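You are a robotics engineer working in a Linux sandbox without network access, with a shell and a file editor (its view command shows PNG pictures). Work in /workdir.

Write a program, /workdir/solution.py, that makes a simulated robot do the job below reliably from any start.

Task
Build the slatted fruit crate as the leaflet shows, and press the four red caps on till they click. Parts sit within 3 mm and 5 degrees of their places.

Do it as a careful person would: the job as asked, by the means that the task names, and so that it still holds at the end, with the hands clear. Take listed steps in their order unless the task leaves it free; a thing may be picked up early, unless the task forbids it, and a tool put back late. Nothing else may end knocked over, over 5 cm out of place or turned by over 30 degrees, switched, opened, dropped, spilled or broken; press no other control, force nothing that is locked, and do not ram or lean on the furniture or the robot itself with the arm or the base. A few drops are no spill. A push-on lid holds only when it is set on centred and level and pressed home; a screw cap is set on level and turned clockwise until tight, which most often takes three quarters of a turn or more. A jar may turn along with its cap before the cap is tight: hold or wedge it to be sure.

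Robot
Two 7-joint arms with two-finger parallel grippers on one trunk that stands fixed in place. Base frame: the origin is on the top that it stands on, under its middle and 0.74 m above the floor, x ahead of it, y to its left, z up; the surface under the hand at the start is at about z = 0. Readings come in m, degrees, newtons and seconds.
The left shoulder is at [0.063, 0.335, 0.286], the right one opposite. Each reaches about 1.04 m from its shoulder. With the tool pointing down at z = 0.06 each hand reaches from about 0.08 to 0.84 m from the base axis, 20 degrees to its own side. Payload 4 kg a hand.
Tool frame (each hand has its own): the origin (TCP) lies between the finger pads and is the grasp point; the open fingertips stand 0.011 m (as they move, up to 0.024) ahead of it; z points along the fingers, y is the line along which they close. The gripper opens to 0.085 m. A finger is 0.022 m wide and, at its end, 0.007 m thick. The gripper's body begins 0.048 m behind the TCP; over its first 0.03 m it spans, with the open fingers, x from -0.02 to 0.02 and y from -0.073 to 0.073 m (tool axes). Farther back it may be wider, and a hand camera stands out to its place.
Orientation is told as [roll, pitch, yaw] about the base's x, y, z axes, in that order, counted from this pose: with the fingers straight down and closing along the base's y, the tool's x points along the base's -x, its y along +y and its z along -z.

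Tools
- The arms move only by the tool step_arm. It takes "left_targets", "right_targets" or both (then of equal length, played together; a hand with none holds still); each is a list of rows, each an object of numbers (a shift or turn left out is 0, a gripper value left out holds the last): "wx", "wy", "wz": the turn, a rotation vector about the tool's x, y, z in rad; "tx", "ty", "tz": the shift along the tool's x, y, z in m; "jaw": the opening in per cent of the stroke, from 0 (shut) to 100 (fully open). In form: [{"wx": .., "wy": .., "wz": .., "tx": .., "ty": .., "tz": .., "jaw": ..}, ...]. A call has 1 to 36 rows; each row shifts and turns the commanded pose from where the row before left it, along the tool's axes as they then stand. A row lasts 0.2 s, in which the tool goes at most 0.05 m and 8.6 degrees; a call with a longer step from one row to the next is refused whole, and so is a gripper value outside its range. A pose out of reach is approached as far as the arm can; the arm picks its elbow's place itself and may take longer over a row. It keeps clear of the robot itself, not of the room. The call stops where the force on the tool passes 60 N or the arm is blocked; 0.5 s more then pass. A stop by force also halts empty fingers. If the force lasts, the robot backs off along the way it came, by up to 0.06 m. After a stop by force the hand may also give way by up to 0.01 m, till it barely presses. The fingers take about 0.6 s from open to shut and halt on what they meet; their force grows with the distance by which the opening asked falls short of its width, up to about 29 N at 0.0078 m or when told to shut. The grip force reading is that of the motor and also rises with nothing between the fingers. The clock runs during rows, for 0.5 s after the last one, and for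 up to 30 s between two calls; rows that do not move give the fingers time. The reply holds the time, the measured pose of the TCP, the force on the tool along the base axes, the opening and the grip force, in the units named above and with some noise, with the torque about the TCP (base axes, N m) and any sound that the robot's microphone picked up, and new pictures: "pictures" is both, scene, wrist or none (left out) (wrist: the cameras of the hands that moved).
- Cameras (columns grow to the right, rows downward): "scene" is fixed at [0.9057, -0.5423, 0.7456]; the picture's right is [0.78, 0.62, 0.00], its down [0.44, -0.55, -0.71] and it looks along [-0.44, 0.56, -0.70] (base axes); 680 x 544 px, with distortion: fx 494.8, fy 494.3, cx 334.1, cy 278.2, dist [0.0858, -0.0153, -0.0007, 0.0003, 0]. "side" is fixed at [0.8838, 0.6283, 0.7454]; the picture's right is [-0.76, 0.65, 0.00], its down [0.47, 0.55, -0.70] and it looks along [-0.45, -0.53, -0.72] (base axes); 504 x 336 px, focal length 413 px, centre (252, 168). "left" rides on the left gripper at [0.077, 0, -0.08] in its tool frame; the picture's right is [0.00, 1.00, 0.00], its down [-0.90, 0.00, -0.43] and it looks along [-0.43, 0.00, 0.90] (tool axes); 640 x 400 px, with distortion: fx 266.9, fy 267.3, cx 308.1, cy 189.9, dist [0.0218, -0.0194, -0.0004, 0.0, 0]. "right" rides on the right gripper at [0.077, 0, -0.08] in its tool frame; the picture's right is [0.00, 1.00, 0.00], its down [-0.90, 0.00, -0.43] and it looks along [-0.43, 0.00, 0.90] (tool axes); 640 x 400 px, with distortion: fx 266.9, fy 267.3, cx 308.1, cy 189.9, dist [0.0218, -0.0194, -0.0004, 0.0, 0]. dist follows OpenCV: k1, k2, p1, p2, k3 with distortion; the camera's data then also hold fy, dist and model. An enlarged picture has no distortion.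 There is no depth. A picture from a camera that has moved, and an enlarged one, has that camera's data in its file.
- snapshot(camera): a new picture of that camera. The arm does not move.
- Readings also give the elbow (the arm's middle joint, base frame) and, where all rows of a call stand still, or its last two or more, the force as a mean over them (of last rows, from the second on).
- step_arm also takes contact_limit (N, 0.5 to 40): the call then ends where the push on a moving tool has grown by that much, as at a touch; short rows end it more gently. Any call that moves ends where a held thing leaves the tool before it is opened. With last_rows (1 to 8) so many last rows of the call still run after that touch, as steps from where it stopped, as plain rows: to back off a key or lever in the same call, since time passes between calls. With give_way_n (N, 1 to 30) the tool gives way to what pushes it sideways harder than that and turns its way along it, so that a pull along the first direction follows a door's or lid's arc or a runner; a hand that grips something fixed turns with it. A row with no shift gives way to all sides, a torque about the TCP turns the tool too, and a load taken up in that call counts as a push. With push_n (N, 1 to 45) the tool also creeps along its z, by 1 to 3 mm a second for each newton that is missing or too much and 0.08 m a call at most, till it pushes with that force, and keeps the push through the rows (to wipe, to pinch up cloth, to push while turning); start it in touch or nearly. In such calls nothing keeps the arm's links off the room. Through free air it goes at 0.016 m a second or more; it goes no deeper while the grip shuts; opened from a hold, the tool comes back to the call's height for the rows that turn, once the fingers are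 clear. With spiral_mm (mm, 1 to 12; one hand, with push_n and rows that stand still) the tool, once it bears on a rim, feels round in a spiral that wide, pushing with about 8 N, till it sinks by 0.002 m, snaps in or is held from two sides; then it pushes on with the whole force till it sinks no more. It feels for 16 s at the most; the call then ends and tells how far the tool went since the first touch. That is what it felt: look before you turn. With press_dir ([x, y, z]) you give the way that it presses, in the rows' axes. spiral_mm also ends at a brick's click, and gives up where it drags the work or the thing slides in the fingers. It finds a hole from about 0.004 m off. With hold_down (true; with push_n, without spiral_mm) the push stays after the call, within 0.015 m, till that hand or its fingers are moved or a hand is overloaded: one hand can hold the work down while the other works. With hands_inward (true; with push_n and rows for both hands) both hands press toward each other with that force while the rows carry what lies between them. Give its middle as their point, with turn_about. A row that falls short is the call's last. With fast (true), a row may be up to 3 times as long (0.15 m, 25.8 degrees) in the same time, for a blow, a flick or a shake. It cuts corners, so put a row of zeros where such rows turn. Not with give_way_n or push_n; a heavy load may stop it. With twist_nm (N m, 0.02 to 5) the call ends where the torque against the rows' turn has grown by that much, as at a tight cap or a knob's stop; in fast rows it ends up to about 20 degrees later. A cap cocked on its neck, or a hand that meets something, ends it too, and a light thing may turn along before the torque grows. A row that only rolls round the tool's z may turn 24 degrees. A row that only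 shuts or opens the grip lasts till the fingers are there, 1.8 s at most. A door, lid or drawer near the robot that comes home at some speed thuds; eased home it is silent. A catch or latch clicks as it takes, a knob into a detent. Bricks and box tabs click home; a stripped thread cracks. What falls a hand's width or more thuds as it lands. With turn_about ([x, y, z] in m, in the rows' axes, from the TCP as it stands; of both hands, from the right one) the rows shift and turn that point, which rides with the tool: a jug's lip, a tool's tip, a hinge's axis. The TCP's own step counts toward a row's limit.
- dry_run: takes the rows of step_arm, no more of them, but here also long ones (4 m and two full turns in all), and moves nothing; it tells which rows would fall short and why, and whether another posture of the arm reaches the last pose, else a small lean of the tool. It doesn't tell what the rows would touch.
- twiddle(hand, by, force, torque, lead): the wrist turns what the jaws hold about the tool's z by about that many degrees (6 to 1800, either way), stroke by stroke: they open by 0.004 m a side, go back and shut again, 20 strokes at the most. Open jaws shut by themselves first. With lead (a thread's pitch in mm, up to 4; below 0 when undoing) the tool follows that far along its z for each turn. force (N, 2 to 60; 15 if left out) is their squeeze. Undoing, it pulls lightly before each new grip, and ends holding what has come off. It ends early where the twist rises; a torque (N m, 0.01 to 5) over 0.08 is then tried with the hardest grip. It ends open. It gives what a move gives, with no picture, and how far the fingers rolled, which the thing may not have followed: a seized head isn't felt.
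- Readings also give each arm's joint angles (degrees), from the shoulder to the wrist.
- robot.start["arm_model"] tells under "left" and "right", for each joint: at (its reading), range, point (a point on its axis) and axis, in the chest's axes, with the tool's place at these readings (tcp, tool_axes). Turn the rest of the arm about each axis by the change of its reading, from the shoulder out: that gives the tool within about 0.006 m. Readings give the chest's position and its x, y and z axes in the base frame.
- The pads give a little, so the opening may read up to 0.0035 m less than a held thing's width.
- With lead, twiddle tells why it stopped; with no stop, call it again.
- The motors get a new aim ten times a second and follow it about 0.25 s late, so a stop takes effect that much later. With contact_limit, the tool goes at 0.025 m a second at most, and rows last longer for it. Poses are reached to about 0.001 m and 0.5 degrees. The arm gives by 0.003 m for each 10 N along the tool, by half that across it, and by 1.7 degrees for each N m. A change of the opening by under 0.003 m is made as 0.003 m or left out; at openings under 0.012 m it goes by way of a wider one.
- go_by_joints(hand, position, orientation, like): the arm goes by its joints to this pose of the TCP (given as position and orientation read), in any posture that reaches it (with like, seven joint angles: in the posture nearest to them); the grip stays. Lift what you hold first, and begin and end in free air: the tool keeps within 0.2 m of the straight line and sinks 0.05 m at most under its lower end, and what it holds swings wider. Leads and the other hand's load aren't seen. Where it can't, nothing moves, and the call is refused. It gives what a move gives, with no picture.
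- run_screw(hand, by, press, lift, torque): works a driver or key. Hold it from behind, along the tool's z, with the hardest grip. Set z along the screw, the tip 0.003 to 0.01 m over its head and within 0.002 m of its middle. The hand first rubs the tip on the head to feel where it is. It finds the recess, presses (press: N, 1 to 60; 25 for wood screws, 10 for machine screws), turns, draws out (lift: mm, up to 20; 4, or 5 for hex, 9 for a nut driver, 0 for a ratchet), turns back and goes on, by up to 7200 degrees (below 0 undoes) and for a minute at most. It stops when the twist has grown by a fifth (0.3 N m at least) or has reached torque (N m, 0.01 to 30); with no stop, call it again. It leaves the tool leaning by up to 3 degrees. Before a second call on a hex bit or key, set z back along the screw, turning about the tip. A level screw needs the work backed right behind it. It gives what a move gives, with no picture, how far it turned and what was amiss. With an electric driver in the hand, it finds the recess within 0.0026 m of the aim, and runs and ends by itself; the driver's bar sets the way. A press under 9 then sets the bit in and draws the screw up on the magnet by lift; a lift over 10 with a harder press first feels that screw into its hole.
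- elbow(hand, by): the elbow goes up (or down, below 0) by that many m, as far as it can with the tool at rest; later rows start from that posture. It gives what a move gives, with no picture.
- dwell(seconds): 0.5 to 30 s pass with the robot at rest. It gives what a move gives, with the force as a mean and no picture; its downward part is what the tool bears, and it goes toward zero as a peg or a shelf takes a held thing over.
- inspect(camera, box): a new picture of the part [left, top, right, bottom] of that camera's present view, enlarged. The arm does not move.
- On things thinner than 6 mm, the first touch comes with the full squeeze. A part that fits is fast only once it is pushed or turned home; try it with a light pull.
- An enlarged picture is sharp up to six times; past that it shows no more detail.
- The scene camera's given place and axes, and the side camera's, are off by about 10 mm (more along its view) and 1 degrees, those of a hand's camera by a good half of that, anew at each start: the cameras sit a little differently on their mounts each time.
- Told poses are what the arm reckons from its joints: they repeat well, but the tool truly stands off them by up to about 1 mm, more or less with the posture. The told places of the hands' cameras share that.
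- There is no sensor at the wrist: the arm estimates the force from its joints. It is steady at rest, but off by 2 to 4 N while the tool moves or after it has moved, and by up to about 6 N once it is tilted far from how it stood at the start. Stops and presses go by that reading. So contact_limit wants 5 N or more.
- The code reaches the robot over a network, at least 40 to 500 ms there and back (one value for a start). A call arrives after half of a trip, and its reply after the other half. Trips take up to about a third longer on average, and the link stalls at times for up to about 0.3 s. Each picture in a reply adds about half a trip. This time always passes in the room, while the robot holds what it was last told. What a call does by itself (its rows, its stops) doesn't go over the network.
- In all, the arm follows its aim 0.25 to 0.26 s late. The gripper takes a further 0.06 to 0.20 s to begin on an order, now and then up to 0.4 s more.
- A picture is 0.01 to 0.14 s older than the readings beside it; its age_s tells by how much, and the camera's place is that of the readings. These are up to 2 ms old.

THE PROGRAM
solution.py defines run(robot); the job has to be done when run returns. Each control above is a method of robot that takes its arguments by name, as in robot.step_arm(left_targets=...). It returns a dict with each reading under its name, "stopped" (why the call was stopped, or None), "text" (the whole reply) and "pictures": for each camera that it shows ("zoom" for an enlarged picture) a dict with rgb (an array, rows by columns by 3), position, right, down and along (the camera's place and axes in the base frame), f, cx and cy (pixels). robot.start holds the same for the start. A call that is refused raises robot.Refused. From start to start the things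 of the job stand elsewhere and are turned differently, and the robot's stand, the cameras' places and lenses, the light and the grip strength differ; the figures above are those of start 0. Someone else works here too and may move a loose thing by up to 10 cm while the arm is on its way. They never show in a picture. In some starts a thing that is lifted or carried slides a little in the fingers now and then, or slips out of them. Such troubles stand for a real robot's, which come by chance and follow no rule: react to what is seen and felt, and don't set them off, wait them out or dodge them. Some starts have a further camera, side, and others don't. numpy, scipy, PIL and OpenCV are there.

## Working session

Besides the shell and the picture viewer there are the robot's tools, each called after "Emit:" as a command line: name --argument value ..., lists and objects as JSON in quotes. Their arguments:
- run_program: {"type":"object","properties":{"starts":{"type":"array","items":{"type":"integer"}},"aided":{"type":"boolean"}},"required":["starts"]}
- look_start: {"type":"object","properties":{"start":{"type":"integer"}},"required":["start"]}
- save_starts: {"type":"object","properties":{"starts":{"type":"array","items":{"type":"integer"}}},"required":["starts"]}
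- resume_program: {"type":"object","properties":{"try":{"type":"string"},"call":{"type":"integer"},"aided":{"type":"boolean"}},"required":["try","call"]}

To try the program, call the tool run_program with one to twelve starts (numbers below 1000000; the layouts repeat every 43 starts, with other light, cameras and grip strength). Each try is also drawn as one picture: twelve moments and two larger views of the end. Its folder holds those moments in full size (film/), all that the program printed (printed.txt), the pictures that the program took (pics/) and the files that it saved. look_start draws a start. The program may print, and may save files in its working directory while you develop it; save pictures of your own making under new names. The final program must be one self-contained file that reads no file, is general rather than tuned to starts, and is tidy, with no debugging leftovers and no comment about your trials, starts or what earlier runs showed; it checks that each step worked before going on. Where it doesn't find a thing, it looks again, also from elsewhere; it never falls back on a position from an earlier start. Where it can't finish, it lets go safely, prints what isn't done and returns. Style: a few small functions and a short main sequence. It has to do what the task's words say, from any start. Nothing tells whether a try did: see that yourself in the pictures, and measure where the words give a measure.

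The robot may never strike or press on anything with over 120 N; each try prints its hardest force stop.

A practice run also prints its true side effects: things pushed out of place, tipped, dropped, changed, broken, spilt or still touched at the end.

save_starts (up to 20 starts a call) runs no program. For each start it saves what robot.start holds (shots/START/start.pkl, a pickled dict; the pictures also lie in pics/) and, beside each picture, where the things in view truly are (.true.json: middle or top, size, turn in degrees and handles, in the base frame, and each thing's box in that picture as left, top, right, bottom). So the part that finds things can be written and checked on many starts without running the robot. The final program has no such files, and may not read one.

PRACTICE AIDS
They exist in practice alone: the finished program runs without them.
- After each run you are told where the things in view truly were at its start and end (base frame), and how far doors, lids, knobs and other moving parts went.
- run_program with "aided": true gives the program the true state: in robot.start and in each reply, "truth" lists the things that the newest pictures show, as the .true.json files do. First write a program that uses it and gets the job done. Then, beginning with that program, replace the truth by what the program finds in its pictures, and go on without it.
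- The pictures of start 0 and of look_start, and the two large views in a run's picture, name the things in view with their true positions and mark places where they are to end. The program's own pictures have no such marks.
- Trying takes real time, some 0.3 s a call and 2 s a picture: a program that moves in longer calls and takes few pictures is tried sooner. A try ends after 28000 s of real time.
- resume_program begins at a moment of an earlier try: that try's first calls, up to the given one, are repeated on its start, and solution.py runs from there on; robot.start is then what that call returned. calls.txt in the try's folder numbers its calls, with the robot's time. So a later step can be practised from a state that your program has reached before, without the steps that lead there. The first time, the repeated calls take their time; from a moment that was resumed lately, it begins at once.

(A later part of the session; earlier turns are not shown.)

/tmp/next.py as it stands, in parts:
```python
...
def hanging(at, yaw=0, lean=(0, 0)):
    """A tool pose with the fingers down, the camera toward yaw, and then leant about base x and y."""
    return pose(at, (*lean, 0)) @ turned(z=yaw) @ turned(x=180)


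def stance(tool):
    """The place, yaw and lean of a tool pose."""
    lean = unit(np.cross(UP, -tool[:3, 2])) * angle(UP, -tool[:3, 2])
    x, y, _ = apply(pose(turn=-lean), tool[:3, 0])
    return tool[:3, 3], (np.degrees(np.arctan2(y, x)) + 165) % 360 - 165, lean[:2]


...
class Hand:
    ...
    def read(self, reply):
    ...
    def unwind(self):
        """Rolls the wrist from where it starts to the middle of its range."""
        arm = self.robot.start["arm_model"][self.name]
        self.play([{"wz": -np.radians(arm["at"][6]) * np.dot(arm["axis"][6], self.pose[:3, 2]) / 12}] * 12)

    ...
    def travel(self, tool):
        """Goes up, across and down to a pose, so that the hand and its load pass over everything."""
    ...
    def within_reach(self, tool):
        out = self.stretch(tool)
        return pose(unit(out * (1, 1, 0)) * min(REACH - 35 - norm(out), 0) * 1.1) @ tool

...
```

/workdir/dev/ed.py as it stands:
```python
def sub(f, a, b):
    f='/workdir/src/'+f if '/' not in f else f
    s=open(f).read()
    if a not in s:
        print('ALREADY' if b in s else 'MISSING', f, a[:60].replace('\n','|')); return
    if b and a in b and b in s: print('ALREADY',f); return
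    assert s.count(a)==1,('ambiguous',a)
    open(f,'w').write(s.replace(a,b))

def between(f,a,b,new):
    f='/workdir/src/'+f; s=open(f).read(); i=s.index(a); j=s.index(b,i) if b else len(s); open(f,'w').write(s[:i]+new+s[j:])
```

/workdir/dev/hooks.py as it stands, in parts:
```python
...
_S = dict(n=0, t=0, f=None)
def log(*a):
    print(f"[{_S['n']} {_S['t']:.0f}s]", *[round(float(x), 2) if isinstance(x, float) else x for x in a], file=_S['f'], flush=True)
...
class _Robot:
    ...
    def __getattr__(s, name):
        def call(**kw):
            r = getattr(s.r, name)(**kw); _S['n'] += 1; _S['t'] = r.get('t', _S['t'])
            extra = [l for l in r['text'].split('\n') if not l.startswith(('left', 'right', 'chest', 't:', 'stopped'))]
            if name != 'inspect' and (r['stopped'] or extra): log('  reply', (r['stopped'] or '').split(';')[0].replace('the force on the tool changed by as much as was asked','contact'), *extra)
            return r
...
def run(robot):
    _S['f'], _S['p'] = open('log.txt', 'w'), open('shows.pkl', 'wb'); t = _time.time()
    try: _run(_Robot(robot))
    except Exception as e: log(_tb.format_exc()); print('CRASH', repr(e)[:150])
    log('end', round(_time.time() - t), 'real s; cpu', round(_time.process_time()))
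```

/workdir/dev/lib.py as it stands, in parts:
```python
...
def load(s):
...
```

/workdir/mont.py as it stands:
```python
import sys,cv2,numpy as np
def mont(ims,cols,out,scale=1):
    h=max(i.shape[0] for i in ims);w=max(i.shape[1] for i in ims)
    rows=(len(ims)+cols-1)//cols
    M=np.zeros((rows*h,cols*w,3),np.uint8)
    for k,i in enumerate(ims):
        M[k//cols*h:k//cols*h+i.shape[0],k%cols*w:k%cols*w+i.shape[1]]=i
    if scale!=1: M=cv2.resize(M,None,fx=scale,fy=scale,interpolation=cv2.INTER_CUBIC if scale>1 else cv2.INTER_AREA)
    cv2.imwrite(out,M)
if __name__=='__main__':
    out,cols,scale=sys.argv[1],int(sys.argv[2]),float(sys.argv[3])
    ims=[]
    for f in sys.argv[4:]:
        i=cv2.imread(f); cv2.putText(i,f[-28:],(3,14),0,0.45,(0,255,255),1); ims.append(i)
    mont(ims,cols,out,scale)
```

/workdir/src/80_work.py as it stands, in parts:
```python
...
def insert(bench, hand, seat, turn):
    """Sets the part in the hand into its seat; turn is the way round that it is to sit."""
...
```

```bash
cd /workdir; ls runs/018_start0/pics | sed -n '1,400p' | awk -F_ '$1>=244 && $1<=270' | grep png; python3 mont.py v/a.png 2 1 runs/018_start0/film/09_493s.png runs/018_start0/film/10_616s.png runs/018_start0/pics/254*.png runs/018_start0/pics/264*.png; cat runs/018_start0/printed.txt | head -40
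```

```text
248_zoom.png
254_zoom.png
255_zoom.png
258_zoom.png
259_zoom.png
267_zoom.png
269_zoom.png[ WARN:0@0.039] global loadsave.cpp:275 findDecoder imread_('runs/018_start0/pics/264*.png'): can't open/read file: check file path/integrity
Traceback (most recent call last):
  File "/workdir/mont.py", line 15, in <module>
    mont(ims,cols,out,scale)
    ~~~~^^^^^^^^^^^^^^^^^^^^
  File "/workdir/mont.py", line 3, in mont
    h=max(i.shape[0] for i in ims);w=max(i.shape[1] for i in ims)
  File "/workdir/mont.py", line 3, in <genexpr>
    h=max(i.shape[0] for i in ims);w=max(i.shape[1] for i in ims)
          ^^^^^^^
AttributeError: 'NoneType' object has no attribute 'shape'
```

View /workdir/v/a.png

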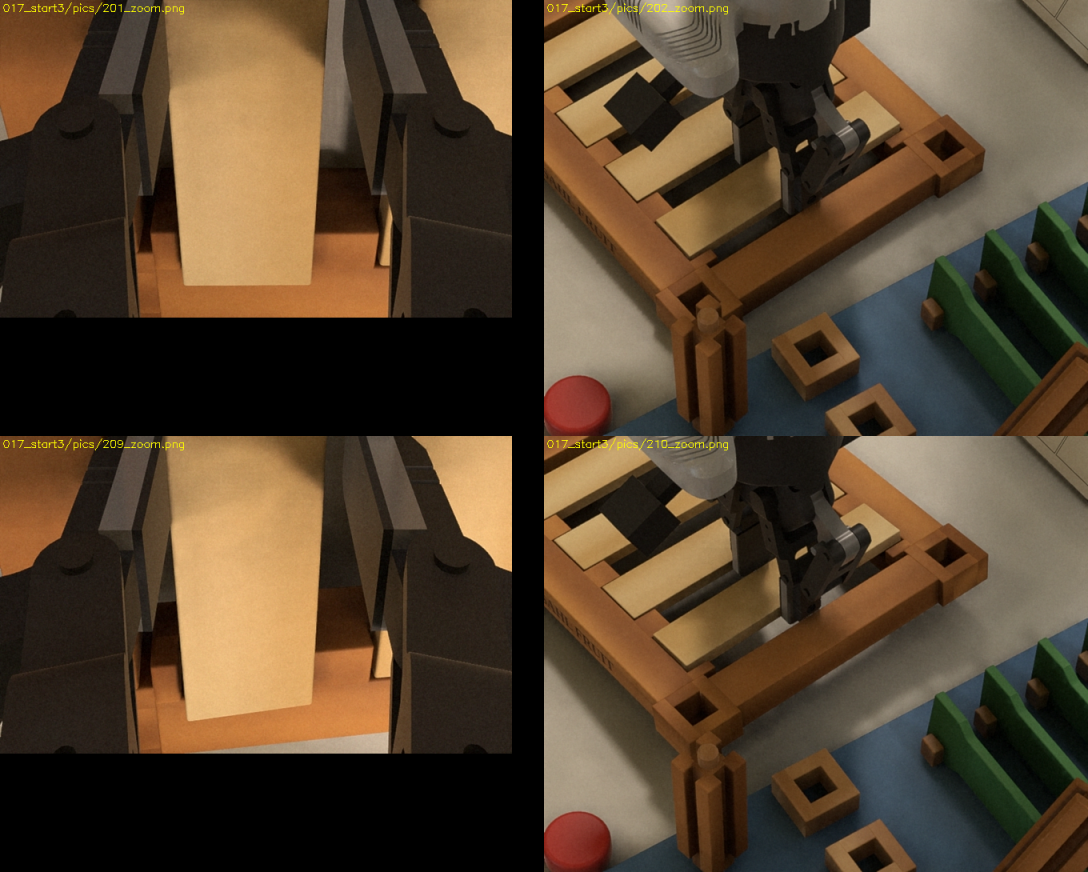

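```bash
cd /workdir; python3 mont.py v/a.png 3 0.9 runs/018_start0/film/09_493s.png runs/018_start0/film/10_616s.png runs/018_start0/pics/25[89]*.png runs/018_start0/pics/26[79]*.png; cat runs/018_start0/printed.txt | head -40; ./L 018_start0 254 262 zzz
```

```text
[254] sight post slip [-0.64 -0.04 0.36 0.03 -0.33 -0.03] [0.71 0.93 0.86 0.9 ]
[254] line_up 0.79 [0.18 -0.54 -0.63 -0.08 -0.17 -0.31]
[255] line_up 0.43 [0.03 -0.21 -0.33 -0.08 -0.17 -0.31]
[256] line_up 1.01 [0.79 0.06 -0.43 -0.08 -0.17 -0.31]
[257] line_up 0.28 [-0.31 0.15 -0.23 -0.08 -0.17 -0.31]
[258] lower 7 [0.34 0.36 0.1 ] [0. -0.3 0.6]
[259] lower 10.67 [0.61 0.1 -2.16] [-1.4 0.9 5.3]
[260] reply heard: thud, thud, thud, thud
```

View /workdir/v/a.png

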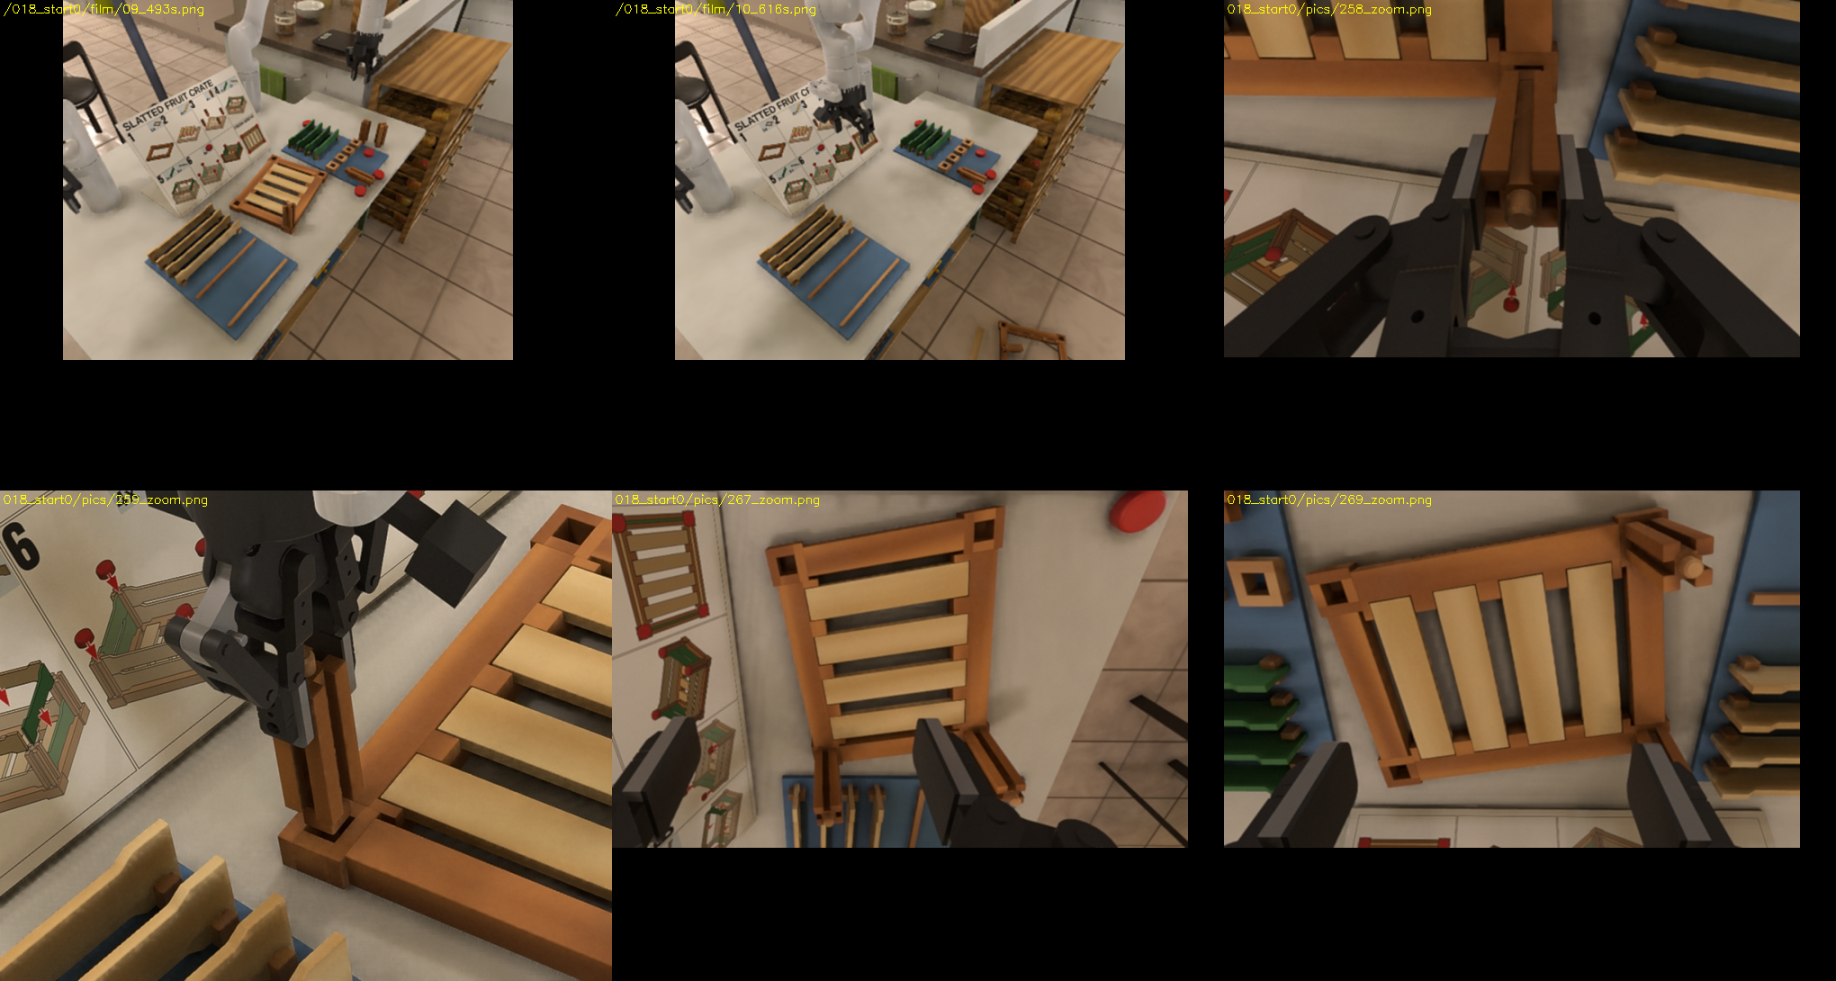

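```bash
cd /workdir; cat dev/x1.py; cat > solution.py <<'EOF'
import numpy as np
def tell(tag, r):
    print(tag, r['t'], r['left_position'], r['left_ft_force'], r['left_width'], [l for l in r['text'].split('\n') if 'heard' in l])
    for t in r.get('truth', []) or []:
        if any(k in str(t.get('name')) for k in ('frame', 'post')): print('   ', str(t)[:170])
def run(robot):
    tell('start', robot.start)
    tell('snap', robot.snapshot(camera='scene'))
    tell('open', robot.step_arm(left_targets=[{'jaw': 38 / .85}], pictures='both'))
    tell('snap', robot.snapshot(camera='scene'))
EOF
```

```text
import numpy as np
def run(robot):
    f=open('log.txt','w')
    def L(tag,r): print(tag,np.round(np.array(r['right_position'])*1000,1),round(r['right_width']*1000,1),r['right_gripper_force'],r['right_ft_force'],r['right_moment'],r['stopped'],file=f,flush=True)
    def look():
        robot.inspect(camera='right',box=[200,230,420,368]); robot.inspect(camera='scene',box=[290,200,410,296])
    L('start',robot.start); look()
    L('jaw36',robot.step_arm(right_targets=[{'jaw':36/.85},{},{}])); look()
    L('wait',robot.dwell(seconds=1))
    for k in range(3):
        L('up',robot.step_arm(right_targets=[{'tz':-.005},{},{}]))
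    look()
```

Emit:
resume_program --try "018_start0" --call 259 --aided true

```text
start 0: the program crashed; ended at 598 s after 1 calls; force stops 0; side effects: crate frame on the floor; crate floor0 on the floor; crate floor1 on the floor; crate post1 on the floor; crate floor2 on the floor; crate post2 on the floor; picture: runs/019_start0/film.png
truly, at the start (base frame, m): crate bottom frame middle [0.461, 0.019, 0.01], turned 100.0 degrees; floor slat middle [0.573, -0.356, 0.02], turned 90.0 degrees; corner post middle [0.631, 0.211, 0.021], turned -5.0 degrees; long side slat middle [0.46, -0.275, 0.028], turned 90.0 degrees; green end slat middle [0.46, 0.28, 0.028], turned 90.0 degrees; floor slat middle [0.573, -0.302, 0.02], turned 90.0 degrees; corner post middle [0.505, 0.288, 0.06], turned -84.0 degrees; long side slat middle [0.425, -0.275, 0.028], turned 90.0 degrees; green end slat middle [0.425, 0.28, 0.028], turned 90.0 degrees; floor slat middle [0.573, -0.248, 0.02], turned 90.0 degrees; corner post middle [0.599, 0.409, 0.052], turned -133.0 degrees; long side slat middle [0.39, -0.275, 0.028], turned 90.0 degrees; green end slat middle [0.39, 0.28, 0.028], turned 90.0 degrees; floor slat middle [0.573, -0.194, 0.02], turned 90.0 degrees; corner post middle [0.546, 0.391, 0.052], turned -179.0 degrees; long side slat middle [0.355, -0.275, 0.028], turned 90.0 degrees
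truly, at the end (base frame, m): crate bottom frame middle [0.651, 0.031, 0.015], turned 164.0 degrees; floor slat middle [0.542, 0.019, 0.182], turned -9.0 degrees; corner post middle [0.631, 0.211, 0.021], turned -6.0 degrees; long side slat middle [0.46, -0.275, 0.028], turned 90.0 degrees; green end slat middle [0.46, 0.28, 0.028], turned 90.0 degrees; floor slat middle [0.496, 0.042, 0.212], turned -145.0 degrees; corner post middle [0.872, 0.041, 0.129], turned 8.0 degrees; long side slat middle [0.425, -0.275, 0.028], turned 90.0 degrees; green end slat middle [0.425, 0.28, 0.028], turned 90.0 degrees; floor slat middle [0.558, -0.018, 0.175], turned 84.0 degrees; corner post middle [0.561, 0.148, 0.069], turned -106.0 degrees; long side slat middle [0.39, -0.275, 0.028], turned 90.0 degrees; green end slat middle [0.39, 0.28, 0.028], turned 90.0 degrees; floor slat middle [0.619, -0.066, 0.2], turned -177.0 degrees; corner post middle [1.057, -0.419, 0.704], turned -148.0 degrees; long side slat middle [0.355, -0.275, 0.028], turned 90.0 degrees
start 597.7 [0.5271, 0.1469, 0.0993] [-1.4, 0.9, 5.3] 0.0259 []
    {'name': 'crate bottom frame', 'centre': [0.46, 0.018, 0.01], 'size': [0.264, 0.208, 0.02], 'yaw': 100.0, 'tilt': 0, 'foot_top_z': [0.0, 0.02]}
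    {'name': 'corner post', 'centre': [0.631, 0.211, 0.021], 'size': [0.026, 0.026, 0.104], 'yaw': -6.0, 'tilt': 90, 'foot_top_z': [0.008, 0.034]}
    {'name': 'corner post', 'centre': [0.565, -0.08, 0.058], 'size': [0.026, 0.026, 0.104], 'yaw': -80.0, 'tilt': 0, 'foot_top_z': [0.006, 0.11]}
    {'name': 'corner post', 'centre': [0.527, 0.147, 0.058], 'size': [0.026, 0.026, 0.104], 'yaw': -171.0, 'tilt': 0, 'foot_top_z': [0.006, 0.11]}
    {'name': 'corner post', 'centre': [0.394, -0.11, 0.058], 'size': [0.026, 0.026, 0.104], 'yaw': -170.0, 'tilt': 0, 'foot_top_z': [0.006, 0.11]}
Traceback (most recent call last):
  File "solution.py", line 8, in run
    tell('snap', robot.snapshot(camera='scene'))
    ~~~~^^^^^^^^^^^^^^^^^^^^^^^^^^^^^^^^^^^^^^^^
  File "solution.py", line 3, in tell
    print(tag, r['t'], r['left_position'], r['left_ft_force'], r['left_width'], [l for l in r['text'].split('\n') if 'heard' in l])
               ~^^^^^
KeyError: 't'
```

```bash
cd /workdir; cat > solution.py <<'EOF'
import numpy as np
def run(robot):
    rng = np.random.default_rng(0)
    r = robot.step_arm(left_targets=[{'tz': .002}] * 4 + [{}])
    for k in range(30):
        d = rng.uniform(.0022, .0035)
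        r = robot.step_arm(left_targets=[{'tz': d / 2}] * 2 + [{}] * 20)
        heard = [l for l in r['text'].split('\n') if 'heard' in l]
        print(k, r['t'], r['left_position'][2], r['left_ft_force'][2], *heard, end=' | ')
        if heard: break
        r = robot.step_arm(left_targets=[{'tz': r['left_position'][2] - .1002}, {}])
        if 'heard' in r['text']: print('heard up'); break
EOF
```

```text
(no output)
```

Emit:
resume_program --try "018_start0" --call 258

```text
start 0: the program ran to its end; ended at 779 s after 61 calls; force stops 0; side effects: crate post2 is still touched; picture: runs/020_start0/film.png
truly, at the start (base frame, m): crate bottom frame middle [0.461, 0.019, 0.01], turned 100.0 degrees; floor slat middle [0.573, -0.356, 0.02], turned 90.0 degrees; corner post middle [0.631, 0.211, 0.021], turned -5.0 degrees; long side slat middle [0.46, -0.275, 0.028], turned 90.0 degrees; green end slat middle [0.46, 0.28, 0.028], turned 90.0 degrees; floor slat middle [0.573, -0.302, 0.02], turned 90.0 degrees; corner post middle [0.505, 0.288, 0.06], turned -84.0 degrees; long side slat middle [0.425, -0.275, 0.028], turned 90.0 degrees; green end slat middle [0.425, 0.28, 0.028], turned 90.0 degrees; floor slat middle [0.573, -0.248, 0.02], turned 90.0 degrees; corner post middle [0.599, 0.409, 0.052], turned -133.0 degrees; long side slat middle [0.39, -0.275, 0.028], turned 90.0 degrees; green end slat middle [0.39, 0.28, 0.028], turned 90.0 degrees; floor slat middle [0.573, -0.194, 0.02], turned 90.0 degrees; corner post middle [0.546, 0.391, 0.052], turned -179.0 degrees; long side slat middle [0.355, -0.275, 0.028], turned 90.0 degrees
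truly, at the end (base frame, m): crate bottom frame middle [0.459, 0.018, 0.01], turned 100.0 degrees; floor slat middle [0.455, 0.043, 0.016], turned 100.0 degrees; corner post middle [0.631, 0.211, 0.021], turned -6.0 degrees; long side slat middle [0.46, -0.275, 0.028], turned 90.0 degrees; green end slat middle [0.46, 0.28, 0.028], turned 90.0 degrees; floor slat middle [0.446, 0.092, 0.016], turned 100.0 degrees; corner post middle [0.565, -0.08, 0.058], turned -81.0 degrees; long side slat middle [0.425, -0.275, 0.028], turned 90.0 degrees; green end slat middle [0.425, 0.28, 0.028], turned 90.0 degrees; floor slat middle [0.464, -0.006, 0.016], turned 100.0 degrees; corner post middle [0.525, 0.147, 0.065], turned -171.0 degrees; long side slat middle [0.39, -0.275, 0.028], turned 90.0 degrees; green end slat middle [0.39, 0.28, 0.028], turned 90.0 degrees; floor slat middle [0.472, -0.056, 0.016], turned 100.0 degrees; corner post middle [0.394, -0.111, 0.058], turned -170.0 degrees; long side slat middle [0.355, -0.275, 0.028], turned 90.0 degrees
0 602.1 0.0992 5.8 | 1 608.2 0.0993 7.8 | 2 614.2 0.0992 8.7 | 3 620.3 0.0992 12.4 | 4 626.4 0.0992 17.1 | 5 632.4 0.0991 20.8 | 6 638.5 0.0991 24.3 | 7 644.6 0.0937 17.8 | 8 650.6 0.0937 10.8 | 9 656.7 0.0938 5.0 | 10 662.8 0.0941 -0.1 | 11 668.8 0.0976 0.7 | 12 674.9 0.0971 0.4 | 13 681.0 0.0972 0.0 | 14 687.0 0.0972 -0.3 | 15 693.1 0.0979 -1.9 | 16 699.2 0.0969 -0.3 | 17 705.2 0.0975 0.1 | 18 711.3 0.0971 0.3 | 19 717.4 0.0974 0.5 | 20 723.4 0.0981 0.0 | 21 729.5 0.0982 -0.2 | 22 735.6 0.0969 0.9 | 23 741.7 0.0973 0.0 | 24 747.7 0.0967 0.3 | 25 753.8 0.0982 0.5 | 26 759.8 0.0964 0.3 | 27 765.9 0.0972 -0.4 | 28 772.0 0.097 -0.2 | 29 778.0 0.0969 -0.9 |
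```

```bash
cd /workdir; ./L 018_start10 725 825 "line_up|check"
```

```text
[725] lower 3 [0.12 -0.02 -2.9 ] [-0.7 -0.8 13.8]
[726] lower 3 [0.25 0.04 -2.9 ] [-1.8 -0.1 18.2]
[727] lower 3 [0.56 0.36 -2.99] [-2.6 0.7 22.3]
[728] lower 3 [0.28 0.14 -3. ] [-2.7 0.7 25.4]
[729] reply heard: snap
[729] lower 3 [-0.11 -0.06 -1.8 ] [-4.9 1. 29. ]
[743] recognise cap 0.7 [678.79 55.03 6.51] [0.04 0. 1. ]
[743] MAKE ROOM cap [678.79 55.01 6.5 ] 32.19 42
[747] grasp cap [678.8 55.39 6.65] 0.68
[749] jaw left 35.6 [2.2 -1.3 2.3]
[750] set_down cap [529.36 365.98 7.95] 47.21
[753] reply stopped in row 23 (left hand): contact
[753] lower 31 [-0.69 -0.21 -1.54] [0.1 -1.2 2.1]
[755] SETBACK there is no way to get a cap to its seat
[755] caught there is no way to get a cap to its seat
[768] calibrate right [2.84 -0.79 -10.54 -0.13 -0.3 0.32] 0.74
[782] calibrate left [-0.19 1.43 3.9 -0.19 -0.24 0.43] 0.77
[782] tray wood tray [545.47 -374.34 -0. ] [0.81 1.34 0.59 0.63]
[782] tray post tray [543.9 180.48 -0. ] [0.56 0.55 1.36 0.85]
[782] recognise cap 0.99 [532.66 368.23 6.22] [0.01 0.04 1. ]
[783] scene [-6.27 1.79 1.93 0.22 0.27 -0.48] 0.81
[784] short left [-4.64 0.44 0.2 -0.1 1.4 0.2 ] [452.66 438.24 210. ] 90.0 [-0. -0.]
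[785] short left [-4.84 0.44 -0.7 -0. 1.1 0.1 ] [452.66 438.24 210. ] 90.0 [-0. -0.]
[786] short left [-4.64 0.44 -0.5 -0.1 1.2 0.1 ] [452.66 438.24 210. ] 90.0 [-0. -0.]
[786] SETBACK the left arm did not get through: out of reach
[786] caught the left arm did not get through: out of reach
[787] short left [-1.2 -18.14 0.4 -3.5 0.01 -0.3 ] [370. 440.76 300. ] 0.0 [-0. -0.]
[800] calibrate right [2.97 -0.15 -10.82 -0.03 -0.33 0.19] 0.77
[813] calibrate left [-1.01 1.39 4.24 -0.17 -0.13 0.41] 0.79
[813] tray wood tray [545.81 -374.58 -0. ] [0.81 1.35 0.66 0.69]
[813] tray post tray [543.8 180.74 -0. ] [0.56 0.58 0.87 1.37]
[813] recognise cap 0.99 [532.65 368.44 5.74] [0.13 0.02 0.99]
[814] scene [-5.29 0.67 1.43 0.17 0.23 -0.52] 0.82
[819] short left [-3.76 1.16 -2.6 0.49 1.4 0.69] [452.54 438.36 210. ] 90.0 [-0. -0.]
[820] short left [-3.46 2.46 -2.3 -0.21 1.5 0.5 ] [452.54 438.36 210. ] 90.0 [-0. -0.]
[821] short left [-3.66 2.26 -2.5 -0. 1.4 0.4 ] [452.54 438.36 210. ] 90.0 [-0. -0.]
[821] SETBACK the left arm did not get through: out of reach
[821] caught the left arm did not get through: out of reach
[822] short left [-7.3 -14.79 8.2 -4.3 0.36 -1.59] [370. 440.91 300. ] 0.0 [-0. -0.]
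```

```bash
cd /workdir; ./L 018_start11 0 70 "line_up|check" | grep -E "cap"; echo; ./L 018_start11 596 740 "line_up|check"
```

```text
[29] recognise cap 0.95 [664.55 203.4 14.68] [0.02 0.01 1. ]
[29] recognise cap 0.98 [664.58 110.6 6.65] [-0. 0. 1.]
[29] recognise cap 0.97 [664.86 307.42 14.31] [-0. -0.02 1. ]
[29] recognise cap 0.76 [664.71 255.25 14.44] [0.02 0.02 1. ]

[602] recognise cap 0.89 [663.99 255.64 14.65] [-0.01 -0. 1. ]
[602] plan 16 7.48 [('left', 48, ([663.79, 255.54, 32.82]), 46.65, ([0.31, -0.64])), ('left', 48, ([413.68, 74.8 , 126.17]), -45.11, ([0., -0.]))]
[606] grasp cap [663.99 255.65 14.65] 0.0
[606] SETBACK the cap is no longer where it was
[606] caught the cap is no longer where it was
[619] calibrate right [0.68 -1.05 9.98 -0.11 0.02 0.01] 0.78
[633] calibrate left [-0.17 -3.41 -1.96 0.17 0. -0.06] 0.77
[633] tray wood tray [537.67 -314.83 -0. ] [0.83 1.4 0.65 0.71]
[633] tray wood tray [543.86 178.65 -0. ] [0.48 0.51 0.41 0.49]
[633] recognise cap 0.99 [663.86 203.67 14.91] [-0. -0.02 1. ]
[633] recognise cap 0.92 [620.6 234.65 14.94] [0.02 -0.01 1. ]
[633] recognise cap 0.98 [663.83 307.5 14.55] [-0.01 -0.01 1. ]
[633] recognise cap 0.96 [664.43 110.73 7.05] [-0.01 -0. 1. ]
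[633] recognise cap 0.96 [664.43 110.74 7.04] [-0.01 -0. 1. ]
[633] recognise cap 0.43 [290.86 -95.84 121.53] [-0.45 0.06 0.89]
[633] recognise cap 0.96 [664.42 110.72 7.04] [-0.01 -0.01 1. ]
[633] recognise cap 0.16 [302. -126.18 132.78] [-0.3 -0.07 0.95]
[639] recognise cap 0.97 [664.51 110.86 6.77] [-0.01 -0.01 1. ]
[639] recognise cap 0.97 [664.51 110.85 6.77] [-0.01 -0.01 1. ]
[639] recognise cap 0.43 [281.01 -108.86 116.3 ] [-0.56 -0.05 0.83]
[639] recognise cap 0.27 [306.31 -107.11 136.69] [-0.54 0.07 0.84]
[639] recognise cap 0.97 [664.51 110.85 6.77] [-0.01 -0.01 1. ]
[645] recognise cap 0.98 [664.55 110.91 6.71] [-0.01 -0.01 1. ]
[645] recognise cap 0.98 [664.54 110.9 6.71] [-0.01 -0.01 1. ]
[645] recognise cap 0.19 [283.83 -108.82 111.39] [-0.16 -0.09 0.98]
[645] recognise cap 0.97 [664.54 110.91 6.71] [-0.01 -0.01 1. ]
[645] recognise cap 0.13 [303.96 -127.55 133.81] [-0.21 -0.1 0.97]
[651] recognise cap 0.97 [664.55 110.89 6.73] [-0.01 -0.01 1. ]
[651] recognise cap 0.98 [664.54 110.9 6.71] [-0.01 -0.01 1. ]
[651] recognise cap 0.21 [288.34 -101.53 116.87] [-0.28 0. 0.96]
[651] recognise cap 0.98 [664.54 110.9 6.71] [-0.01 -0.01 1. ]
[651] recognise cap 0.17 [297.32 -124.59 139.65] [-0.21 0.03 0.98]
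[658] recognise cap 0.98 [664.53 110.89 6.68] [-0.01 -0.01 1. ]
[658] recognise cap 0.97 [664.54 110.89 6.68] [-0.01 -0.01 1. ]
[658] recognise cap 0.2 [289.63 -102.24 111.15] [-0.17 -0.81 0.56]
[658] recognise cap 0.26 [309.57 -108.98 138.56] [-0.51 0.12 0.85]
[658] recognise cap 0.98 [664.53 110.89 6.67] [-0.01 -0.01 1. ]
[664] recognise cap 0.97 [664.52 110.89 6.68] [-0.01 -0.01 1. ]
[664] recognise cap 0.98 [664.53 110.89 6.67] [-0.01 -0.01 1. ]
[664] recognise cap 0.44 [280.98 -108.72 116.29] [-0.55 -0.04 0.83]
[664] recognise cap 0.24 [311.88 -109.62 137.05] [-0.37 0.3 0.88]
[664] recognise cap 0.97 [664.54 110.88 6.68] [-0.01 -0.01 1. ]
[664] SETBACK a cap is nowhere to be seen
[664] caught a cap is nowhere to be seen
[676] calibrate right [0.81 -0.22 9.47 0.01 -0.04 0.02] 0.81
[689] calibrate left [-0.24 -4.32 -2.2 0.04 -0.02 0.11] 0.77
[689] tray wood tray [537.48 -314.85 -0. ] [1.4 0.84 0.7 0.65]
[689] tray post tray [543.89 229.92 -0. ] [0.6 0.57 1.42 0.84]
[689] recognise cap 0.99 [664.14 203.35 14.61] [0. -0. 1.]
[689] recognise cap 0.97 [620.92 234.54 14.64] [0.02 -0. 1. ]
[689] recognise cap 0.99 [664.35 307.42 14.36] [-0.01 -0.01 1. ]
[689] recognise cap 0.95 [664.59 110.48 6.58] [0.01 -0. 1. ]
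[690] scene [-5.31 -6.15 -12.21 0.02 0.43 -0.08] 0.87
[696] recognise cap 0.89 [664.14 203.56 14.15] [0.13 -0.01 0.99]
[696] plan 16 9.75 [('left', 48, ([664.16, 203.5 , 32.16]), -50.66, ([0.3, 0.2])), ('left', 48, ([413.56, 75.45, 126.17]), -45.19, ([0., -0.]))]
[700] grasp cap [663.59 203.76 14.22] 0.91
[702] jaw left 35.6 [-1.4 0.3 1.3]
[707] sight cap slip [0.05 0.22 -0.36 -0.02 0.48 0. ] [0.85 0.81 0.67 0.91]
[710] sight cap slip [0.69 0.3 -0.11 -0. -1.5 -0. ] [0.78 0.87 0.53 0.91]
[712] lower 7 [-0.35 -0.21 0.5 ] [-0.9 -0.3 -0.5]
[713] lower 5.12 [0.41 -0.15 -2.22] [-1.8 -0.3 3.3]
[723] jaw left 0.0 [-0.5 -0.1 0.1]
[726] reply stopped in row 17 (left hand): contact
[726] lower 16 [0.8 0.01 -5.2 ] [-0.3 -0.7 1. ]
[727] lower 3 [0.16 0.28 -2.9 ] [-0.9 -0.1 6.5]
[728] lower 3 [-0.2 0.07 -2.9 ] [-0.7 -0.2 10.4]
[729] lower 3 [0.52 0.39 -2.8 ] [-1.6 0.8 16.5]
[730] reply heard: snap
[730] lower 3 [-0.39 0.11 -2.2 ] [-2.7 1.6 21.2]
```

```bash
cd /workdir; for d in runs/018_start*; do echo == $d; ./L $(basename $d) | grep short | head -8; done; python3 - <<'EOF'
import pickle, numpy as np
np.set_printoptions(precision=3, suppress=True)
s=pickle.load(open('shots/10/start.pkl','rb'))
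for h in ('left','right'):
    a=s['arm_model'][h]
    print(h, a['at'], a['range']); print(np.c_[a['point'],a['axis']], a['tcp'], s[h+'_elbow'])
print(s['chest position'])
EOF
ls runs/018_start10/film; python3 mont.py v/a.png 3 1 runs/018_start10/film/0[0789]*.png runs/018_start10/film/1[01]*.png
```

```text
== runs/018_start0
[269] short left [4.1 -0.07 -1. 0. -0.3 0.4 ] [370. 755.03 300. ] 0.0 [-0. -0.]
== runs/018_start1
== runs/018_start10
[299] short right [-0.25 1.1 3.4 -0.1 0.3 -0.4 ] [370. 110.05 210. ] -90.0 [-0. 0.]
[784] short left [-4.64 0.44 0.2 -0.1 1.4 0.2 ] [452.66 438.24 210. ] 90.0 [-0. -0.]
[785] short left [-4.84 0.44 -0.7 -0. 1.1 0.1 ] [452.66 438.24 210. ] 90.0 [-0. -0.]
[786] short left [-4.64 0.44 -0.5 -0.1 1.2 0.1 ] [452.66 438.24 210. ] 90.0 [-0. -0.]
[787] short left [-1.2 -18.14 0.4 -3.5 0.01 -0.3 ] [370. 440.76 300. ] 0.0 [-0. -0.]
[819] short left [-3.76 1.16 -2.6 0.49 1.4 0.69] [452.54 438.36 210. ] 90.0 [-0. -0.]
[820] short left [-3.46 2.46 -2.3 -0.21 1.5 0.5 ] [452.54 438.36 210. ] 90.0 [-0. -0.]
[821] short left [-3.66 2.26 -2.5 -0. 1.4 0.4 ] [452.54 438.36 210. ] 90.0 [-0. -0.]
== runs/018_start11
[279] short right [-0.39 2.97 3.1 -0.1 -0.2 0.2 ] [467.73 175.39 210. ] 90.0 [-0. -0.]
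== runs/018_start12
[188] short left [-3.23 -0.77 0.56 -0. 0.1 0.16] [438.01 -73.41 227.06] 7.96 [-0. 0.]
== runs/018_start3
[264] short right [0.39 3.37 -1.2 -0. 0.3 0.2 ] [369.83 237.61 210. ] 90.0 [-0. -0.]
== runs/018_start4
[633] short right [0. 0.42 -3.5 -0.1 0. -0.2 ] [370. -658.48 300. ] 0.0 [-0. -0.]
== runs/018_start5
== runs/018_start6
== runs/018_start7
[726] short left [0.49 -0.88 -3. -0.4 0.4 0. ] [366.23 -217.66 162.66] -41.0 [-7.87 -9.06]
== runs/018_start8
== runs/018_start9
left [36.4, 31.42, 64.6, 85.27, -28.47, 81.17, -150.72] [[-175.0, 175.0], [-126.0, 126.0], [-175.0, 175.0], [2.0, 145.0], [-175.0, 175.0], [-117.0, 117.0], [-175.0, 175.0]]
[[ 0.06   0.33  -0.128  0.     0.    -1.   ]
 [ 0.063  0.334  0.     0.593  0.805  0.   ]
 [ 0.155  0.274  0.18   0.42  -0.309  0.853]
 [ 0.246  0.204  0.356 -0.366  0.803  0.471]
 [ 0.428  0.3    0.321  0.862  0.483 -0.152]
 [ 0.519  0.351  0.305 -0.488  0.873 -0.   ]
 [ 0.52   0.351  0.138  0.001  0.    -1.   ]] [0.5198, 0.3506, -0.0043] [0.246, 0.2039, 0.6421]
right [5.55, 23.02, -35.31, 84.28, 13.43, 76.98, 138.31] [[-175.0, 175.0], [-126.0, 126.0], [-175.0, 175.0], [2.0, 145.0], [-175.0, 175.0], [-117.0, 117.0], [-175.0, 175.0]]
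[[ 0.06  -0.33  -0.128  0.     0.     1.   ]
 [ 0.06  -0.335  0.    -0.097  0.995  0.   ]
 [ 0.143 -0.334  0.194 -0.389 -0.038 -0.92 ]
 [ 0.221 -0.321  0.389 -0.608  0.761  0.226]
 [ 0.369 -0.181  0.343 -0.727 -0.648  0.226]
 [ 0.446 -0.112  0.319 -0.666  0.746 -0.   ]
 [ 0.445 -0.112  0.152  0.     0.001  1.   ]] [0.4453, -0.1121, 0.0096] [0.2211, -0.3209, 0.675]
[-0.0001, 0.0001, 0.2857]
00_0s.png
01_61s.png
02_138s.png
03_224s.png
04_351s.png
05_550s.png
06_764s.png
07_1059s.png
08_1304s.png
09_1613s.png
10_1888s.png
11_2300s.png
```

View /workdir/v/a.png

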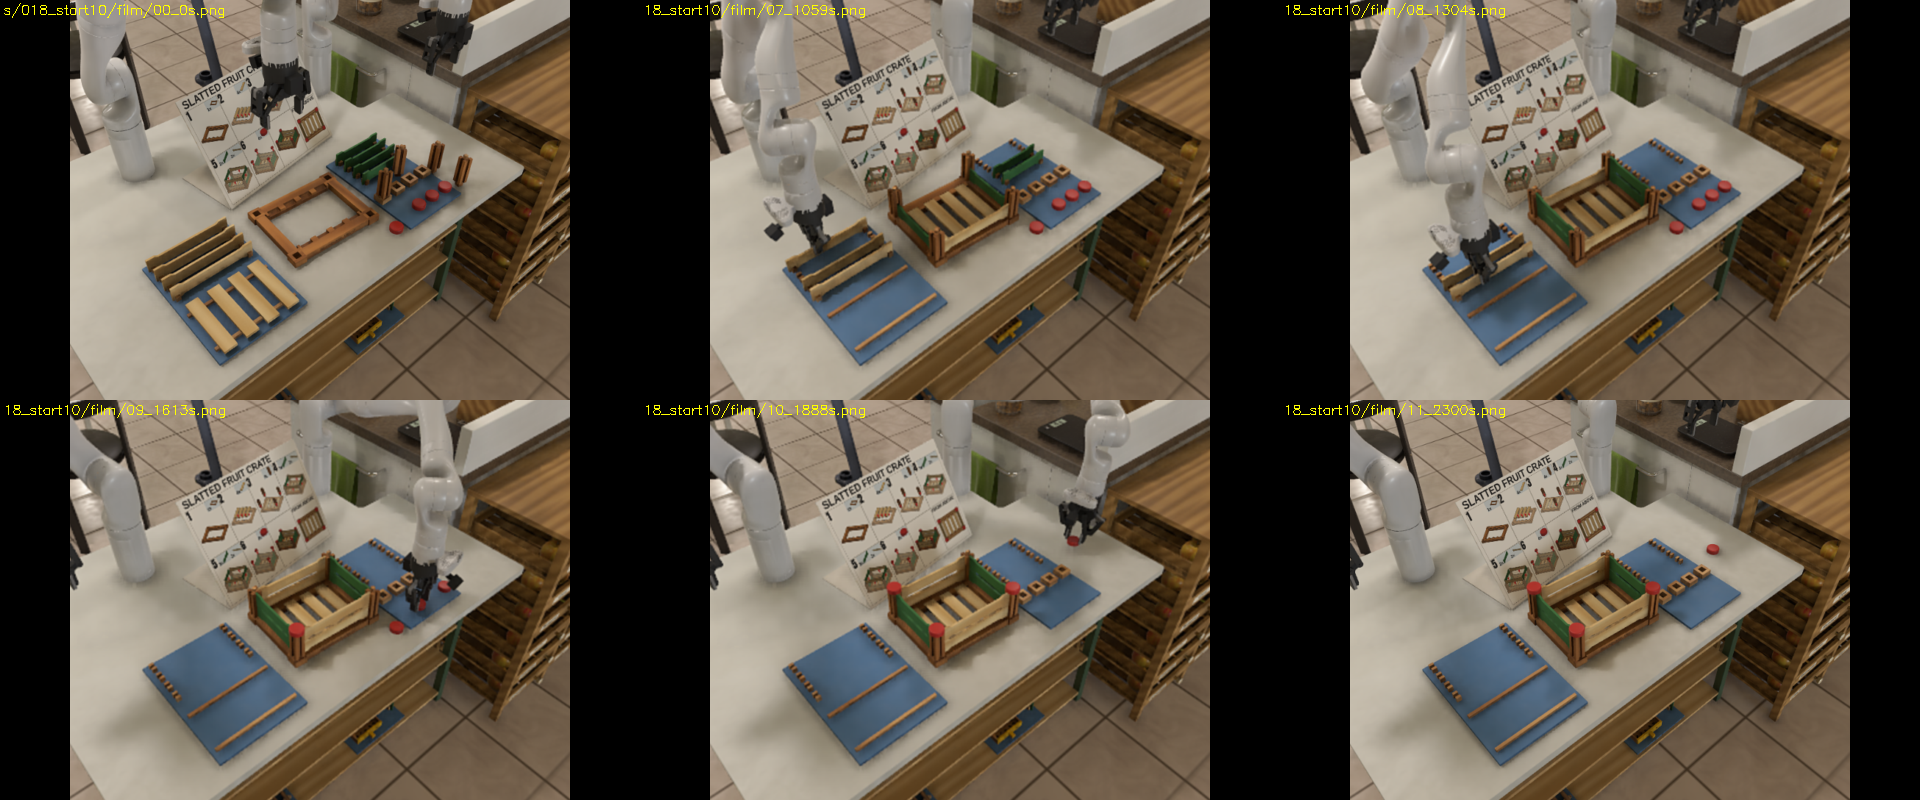

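```bash
cd /workdir; python3 - <<'EOF'
import sys; sys.path.insert(0,'dev')
from ed import sub
s=open('dev/hooks.py').read()
if 'joints.txt' not in s:
    sub('dev/hooks.py', "            extra = [l", "            if 'left_joint angles' in r: print(_S['n'], *r['left_joint angles'], *r['right_joint angles'], *r['left_position'], *r['right_position'], *r['left_elbow'], *r['right_elbow'], file=_S['j'], flush=True)\n            extra = [l")
    sub('dev/hooks.py', "t = _time.time()\n", "t = _time.time(); _S['j'] = open('joints.txt', 'w')\n")
EOF
cat > dev/x2.py <<'EOF'
def run(robot):
    hand = Hand(robot, "left", 1); hand.unwind()
    other = Hand(robot, "right", -1); other.unwind(); other.travel(hanging((370, -600, 300)))
    rng = np.random.default_rng(1)
    for k in range(16):
        try:
            hand.travel(hanging((370, 440, 300)))
            for spot in ((rng.uniform(400, 660), rng.uniform(100, 370)), (520, -80))[:1 + k % 2]:
                sides = [(-80, 70, 90), (70, 0, 0), (-80, -70, -90)]
                for x, y, yaw in sides[::1 if stance(hand.pose)[1] > 0 else -1]:
                    hand.travel(hand.within_reach(hanging((max(spot[0] + x, 370), spot[1] + y, 210), yaw)))
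        except Setback:
            pass
    for by in (0.1, -0.05):
        r = robot.elbow(hand="left", by=by); log("elbow", by, r["left_joint angles"], r["left_elbow"])
    r = robot.go_by_joints(hand="left", position=[.46, .44, .3], orientation=[0, 0, 180], like=[0, 20, 0, 85, 0, 75, 0])
    log("joints", r["left_joint angles"], r["left_elbow"], r["left_position"], r["left_orientation"])
EOF
./mk dev/x2.py
```

```text
(no output)
```

Emit:
run_program --starts '[10]'

```text
start 10: the program ran to its end; ended at 351 s after 93 calls; force stops 0; side effects: none; picture: runs/021_start10/film.png
truly, at the start (base frame, m): crate bottom frame middle [0.516, -0.079, 0.01], turned 86.0 degrees; floor slat middle [0.623, -0.456, 0.02], turned 90.0 degrees; corner post middle [0.585, 0.102, 0.062], turned 90.0 degrees; long side slat middle [0.51, -0.375, 0.028], turned 90.0 degrees; green end slat middle [0.51, 0.18, 0.028], turned 90.0 degrees; floor slat middle [0.623, -0.402, 0.02], turned 90.0 degrees; corner post middle [0.675, 0.308, 0.052], turned 79.0 degrees; long side slat middle [0.475, -0.375, 0.028], turned 90.0 degrees; green end slat middle [0.475, 0.18, 0.028], turned 90.0 degrees; floor slat middle [0.623, -0.348, 0.02], turned 90.0 degrees; corner post middle [0.544, 0.204, 0.06], turned 53.0 degrees; long side slat middle [0.44, -0.375, 0.028], turned 90.0 degrees; green end slat middle [0.44, 0.18, 0.028], turned 90.0 degrees; floor slat middle [0.623, -0.294, 0.02], turned 90.0 degrees; corner post middle [0.592, 0.298, 0.052], turned -178.0 degrees; long side slat middle [0.405, -0.375, 0.028], turned 90.0 degrees
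truly, at the end (base frame, m): crate bottom frame middle [0.516, -0.079, 0.01], turned 86.0 degrees; floor slat middle [0.623, -0.456, 0.02], turned 90.0 degrees; corner post middle [0.585, 0.102, 0.062], turned 90.0 degrees; long side slat middle [0.51, -0.375, 0.028], turned 90.0 degrees; green end slat middle [0.51, 0.18, 0.028], turned 90.0 degrees; floor slat middle [0.623, -0.402, 0.02], turned 90.0 degrees; corner post middle [0.675, 0.308, 0.052], turned 79.0 degrees; long side slat middle [0.475, -0.375, 0.028], turned 90.0 degrees; green end slat middle [0.475, 0.18, 0.028], turned 90.0 degrees; floor slat middle [0.623, -0.348, 0.02], turned 90.0 degrees; corner post middle [0.544, 0.204, 0.06], turned 53.0 degrees; long side slat middle [0.44, -0.375, 0.028], turned 90.0 degrees; green end slat middle [0.44, 0.18, 0.028], turned 90.0 degrees; floor slat middle [0.623, -0.294, 0.02], turned 90.0 degrees; corner post middle [0.592, 0.298, 0.052], turned -178.0 degrees; long side slat middle [0.405, -0.375, 0.028], turned 90.0 degrees
```

```bash
cd /workdir; d=$(ls -d runs/*_start10 | tail -1); ./L $(basename $d) | tail -20; awk '$16>0.367 && $16<0.373 && $18>0.29 {print $1,$2,$3,$4,$5,$6,$7,$8, "|", $22,$23,$24}' $d/joints.txt; python3 -c "
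import numpy as np
j=np.loadtxt('$d/joints.txt'); print(j[3:,1:8].min(0), j[3:,1:8].max(0))"
```

```text
[3] short right [3.1 -0.2 1.5 0.2 0.2 -0.2] [370. -600. 300.] 0.0 [-0. -0.]
[65] short left [1.8 2.35 -4.8 -0. 1.3 0.1 ] [446.15 434.8 210. ] 90.0 [-0. -0.]
[66] short left [1.5 2.45 -5.1 -0. 1.1 0.1 ] [446.15 434.8 210. ] 90.0 [-0. -0.]
[67] short left [1.4 2.25 -5.2 -0. 1. 0.3 ] [446.15 434.8 210. ] 90.0 [-0. -0.]
[67] SETBACK the left arm did not get through: out of reach
[68] short left [-6.5 0.2 14.1 -3.6 -0.29 -0.41] [370. 440. 300.] 0.0 [-0. -0.]
[91] elbow 0.1 [46.9, 46.7, -11.1, 54.3, 8.1, 79.5, 34.2] [0.27, 0.11, 0.57]
[92] elbow -0.05 [32.4, 55.1, -53.9, 53.5, 41.5, 87.0, 17.3] [0.35, 0.15, 0.53]
[93] joints [-15.6, 15.2, 0.0, 90.0, -0.1, 74.6, 15.9] [0.16, 0.36, 0.69] [0.45, 0.44, 0.29] [0.0, 0.3, 179.8]
[93] end 420 real s; cpu 1
5 6.2 3.4 27.6 104.8 -1.4 72.0 21.4 | 0.089 0.3329 0.7059
9 -11.3 4.0 9.3 103.9 -0.8 72.4 20.9 | 0.089 0.341 0.7051
16 -9.0 4.3 11.6 103.5 -0.9 72.4 20.9 | 0.091 0.3409 0.7049
20 7.9 3.8 30.1 104.4 -2.1 72.5 22.8 | 0.0909 0.3319 0.705
27 17.6 4.2 40.8 104.8 -3.1 72.2 24.2 | 0.095 0.326 0.705
31 31.5 4.7 56.2 104.9 -4.1 72.7 25.8 | 0.0981 0.3161 0.7049
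38 13.2 3.8 35.6 104.7 -2.4 72.1 23.2 | 0.0918 0.3289 0.705
42 27.7 4.4 51.7 105.0 -3.5 72.4 24.9 | 0.0961 0.32 0.7049
49 -0.8 3.7 20.1 103.8 -1.1 72.7 21.3 | 0.0902 0.3362 0.7062
53 13.0 3.8 35.6 104.7 -2.4 72.3 23.0 | 0.092 0.329 0.7051
60 -28.7 4.2 -9.7 103.6 0.9 72.2 18.8 | 0.084 0.3489 0.706
64 -14.4 3.8 5.6 103.9 -0.2 72.3 19.8 | 0.0861 0.3421 0.706
69 -16.4 3.8 3.5 103.9 -0.1 72.2 19.8 | 0.086 0.3429 0.7061
73 -27.2 4.4 -8.2 103.3 0.7 72.5 19.0 | 0.085 0.349 0.7048
80 -19.5 4.2 0.2 103.5 0.1 72.5 19.7 | 0.0871 0.345 0.705
84 -6.2 4.0 14.6 103.8 -0.9 72.6 21.2 | 0.09 0.3389 0.7052
[ -28.7    3.4  -53.9   37.7  -35.9   53.7 -128.4] [ 73.8  55.1  66.9 118.5  41.5  89.1  80.4]
```

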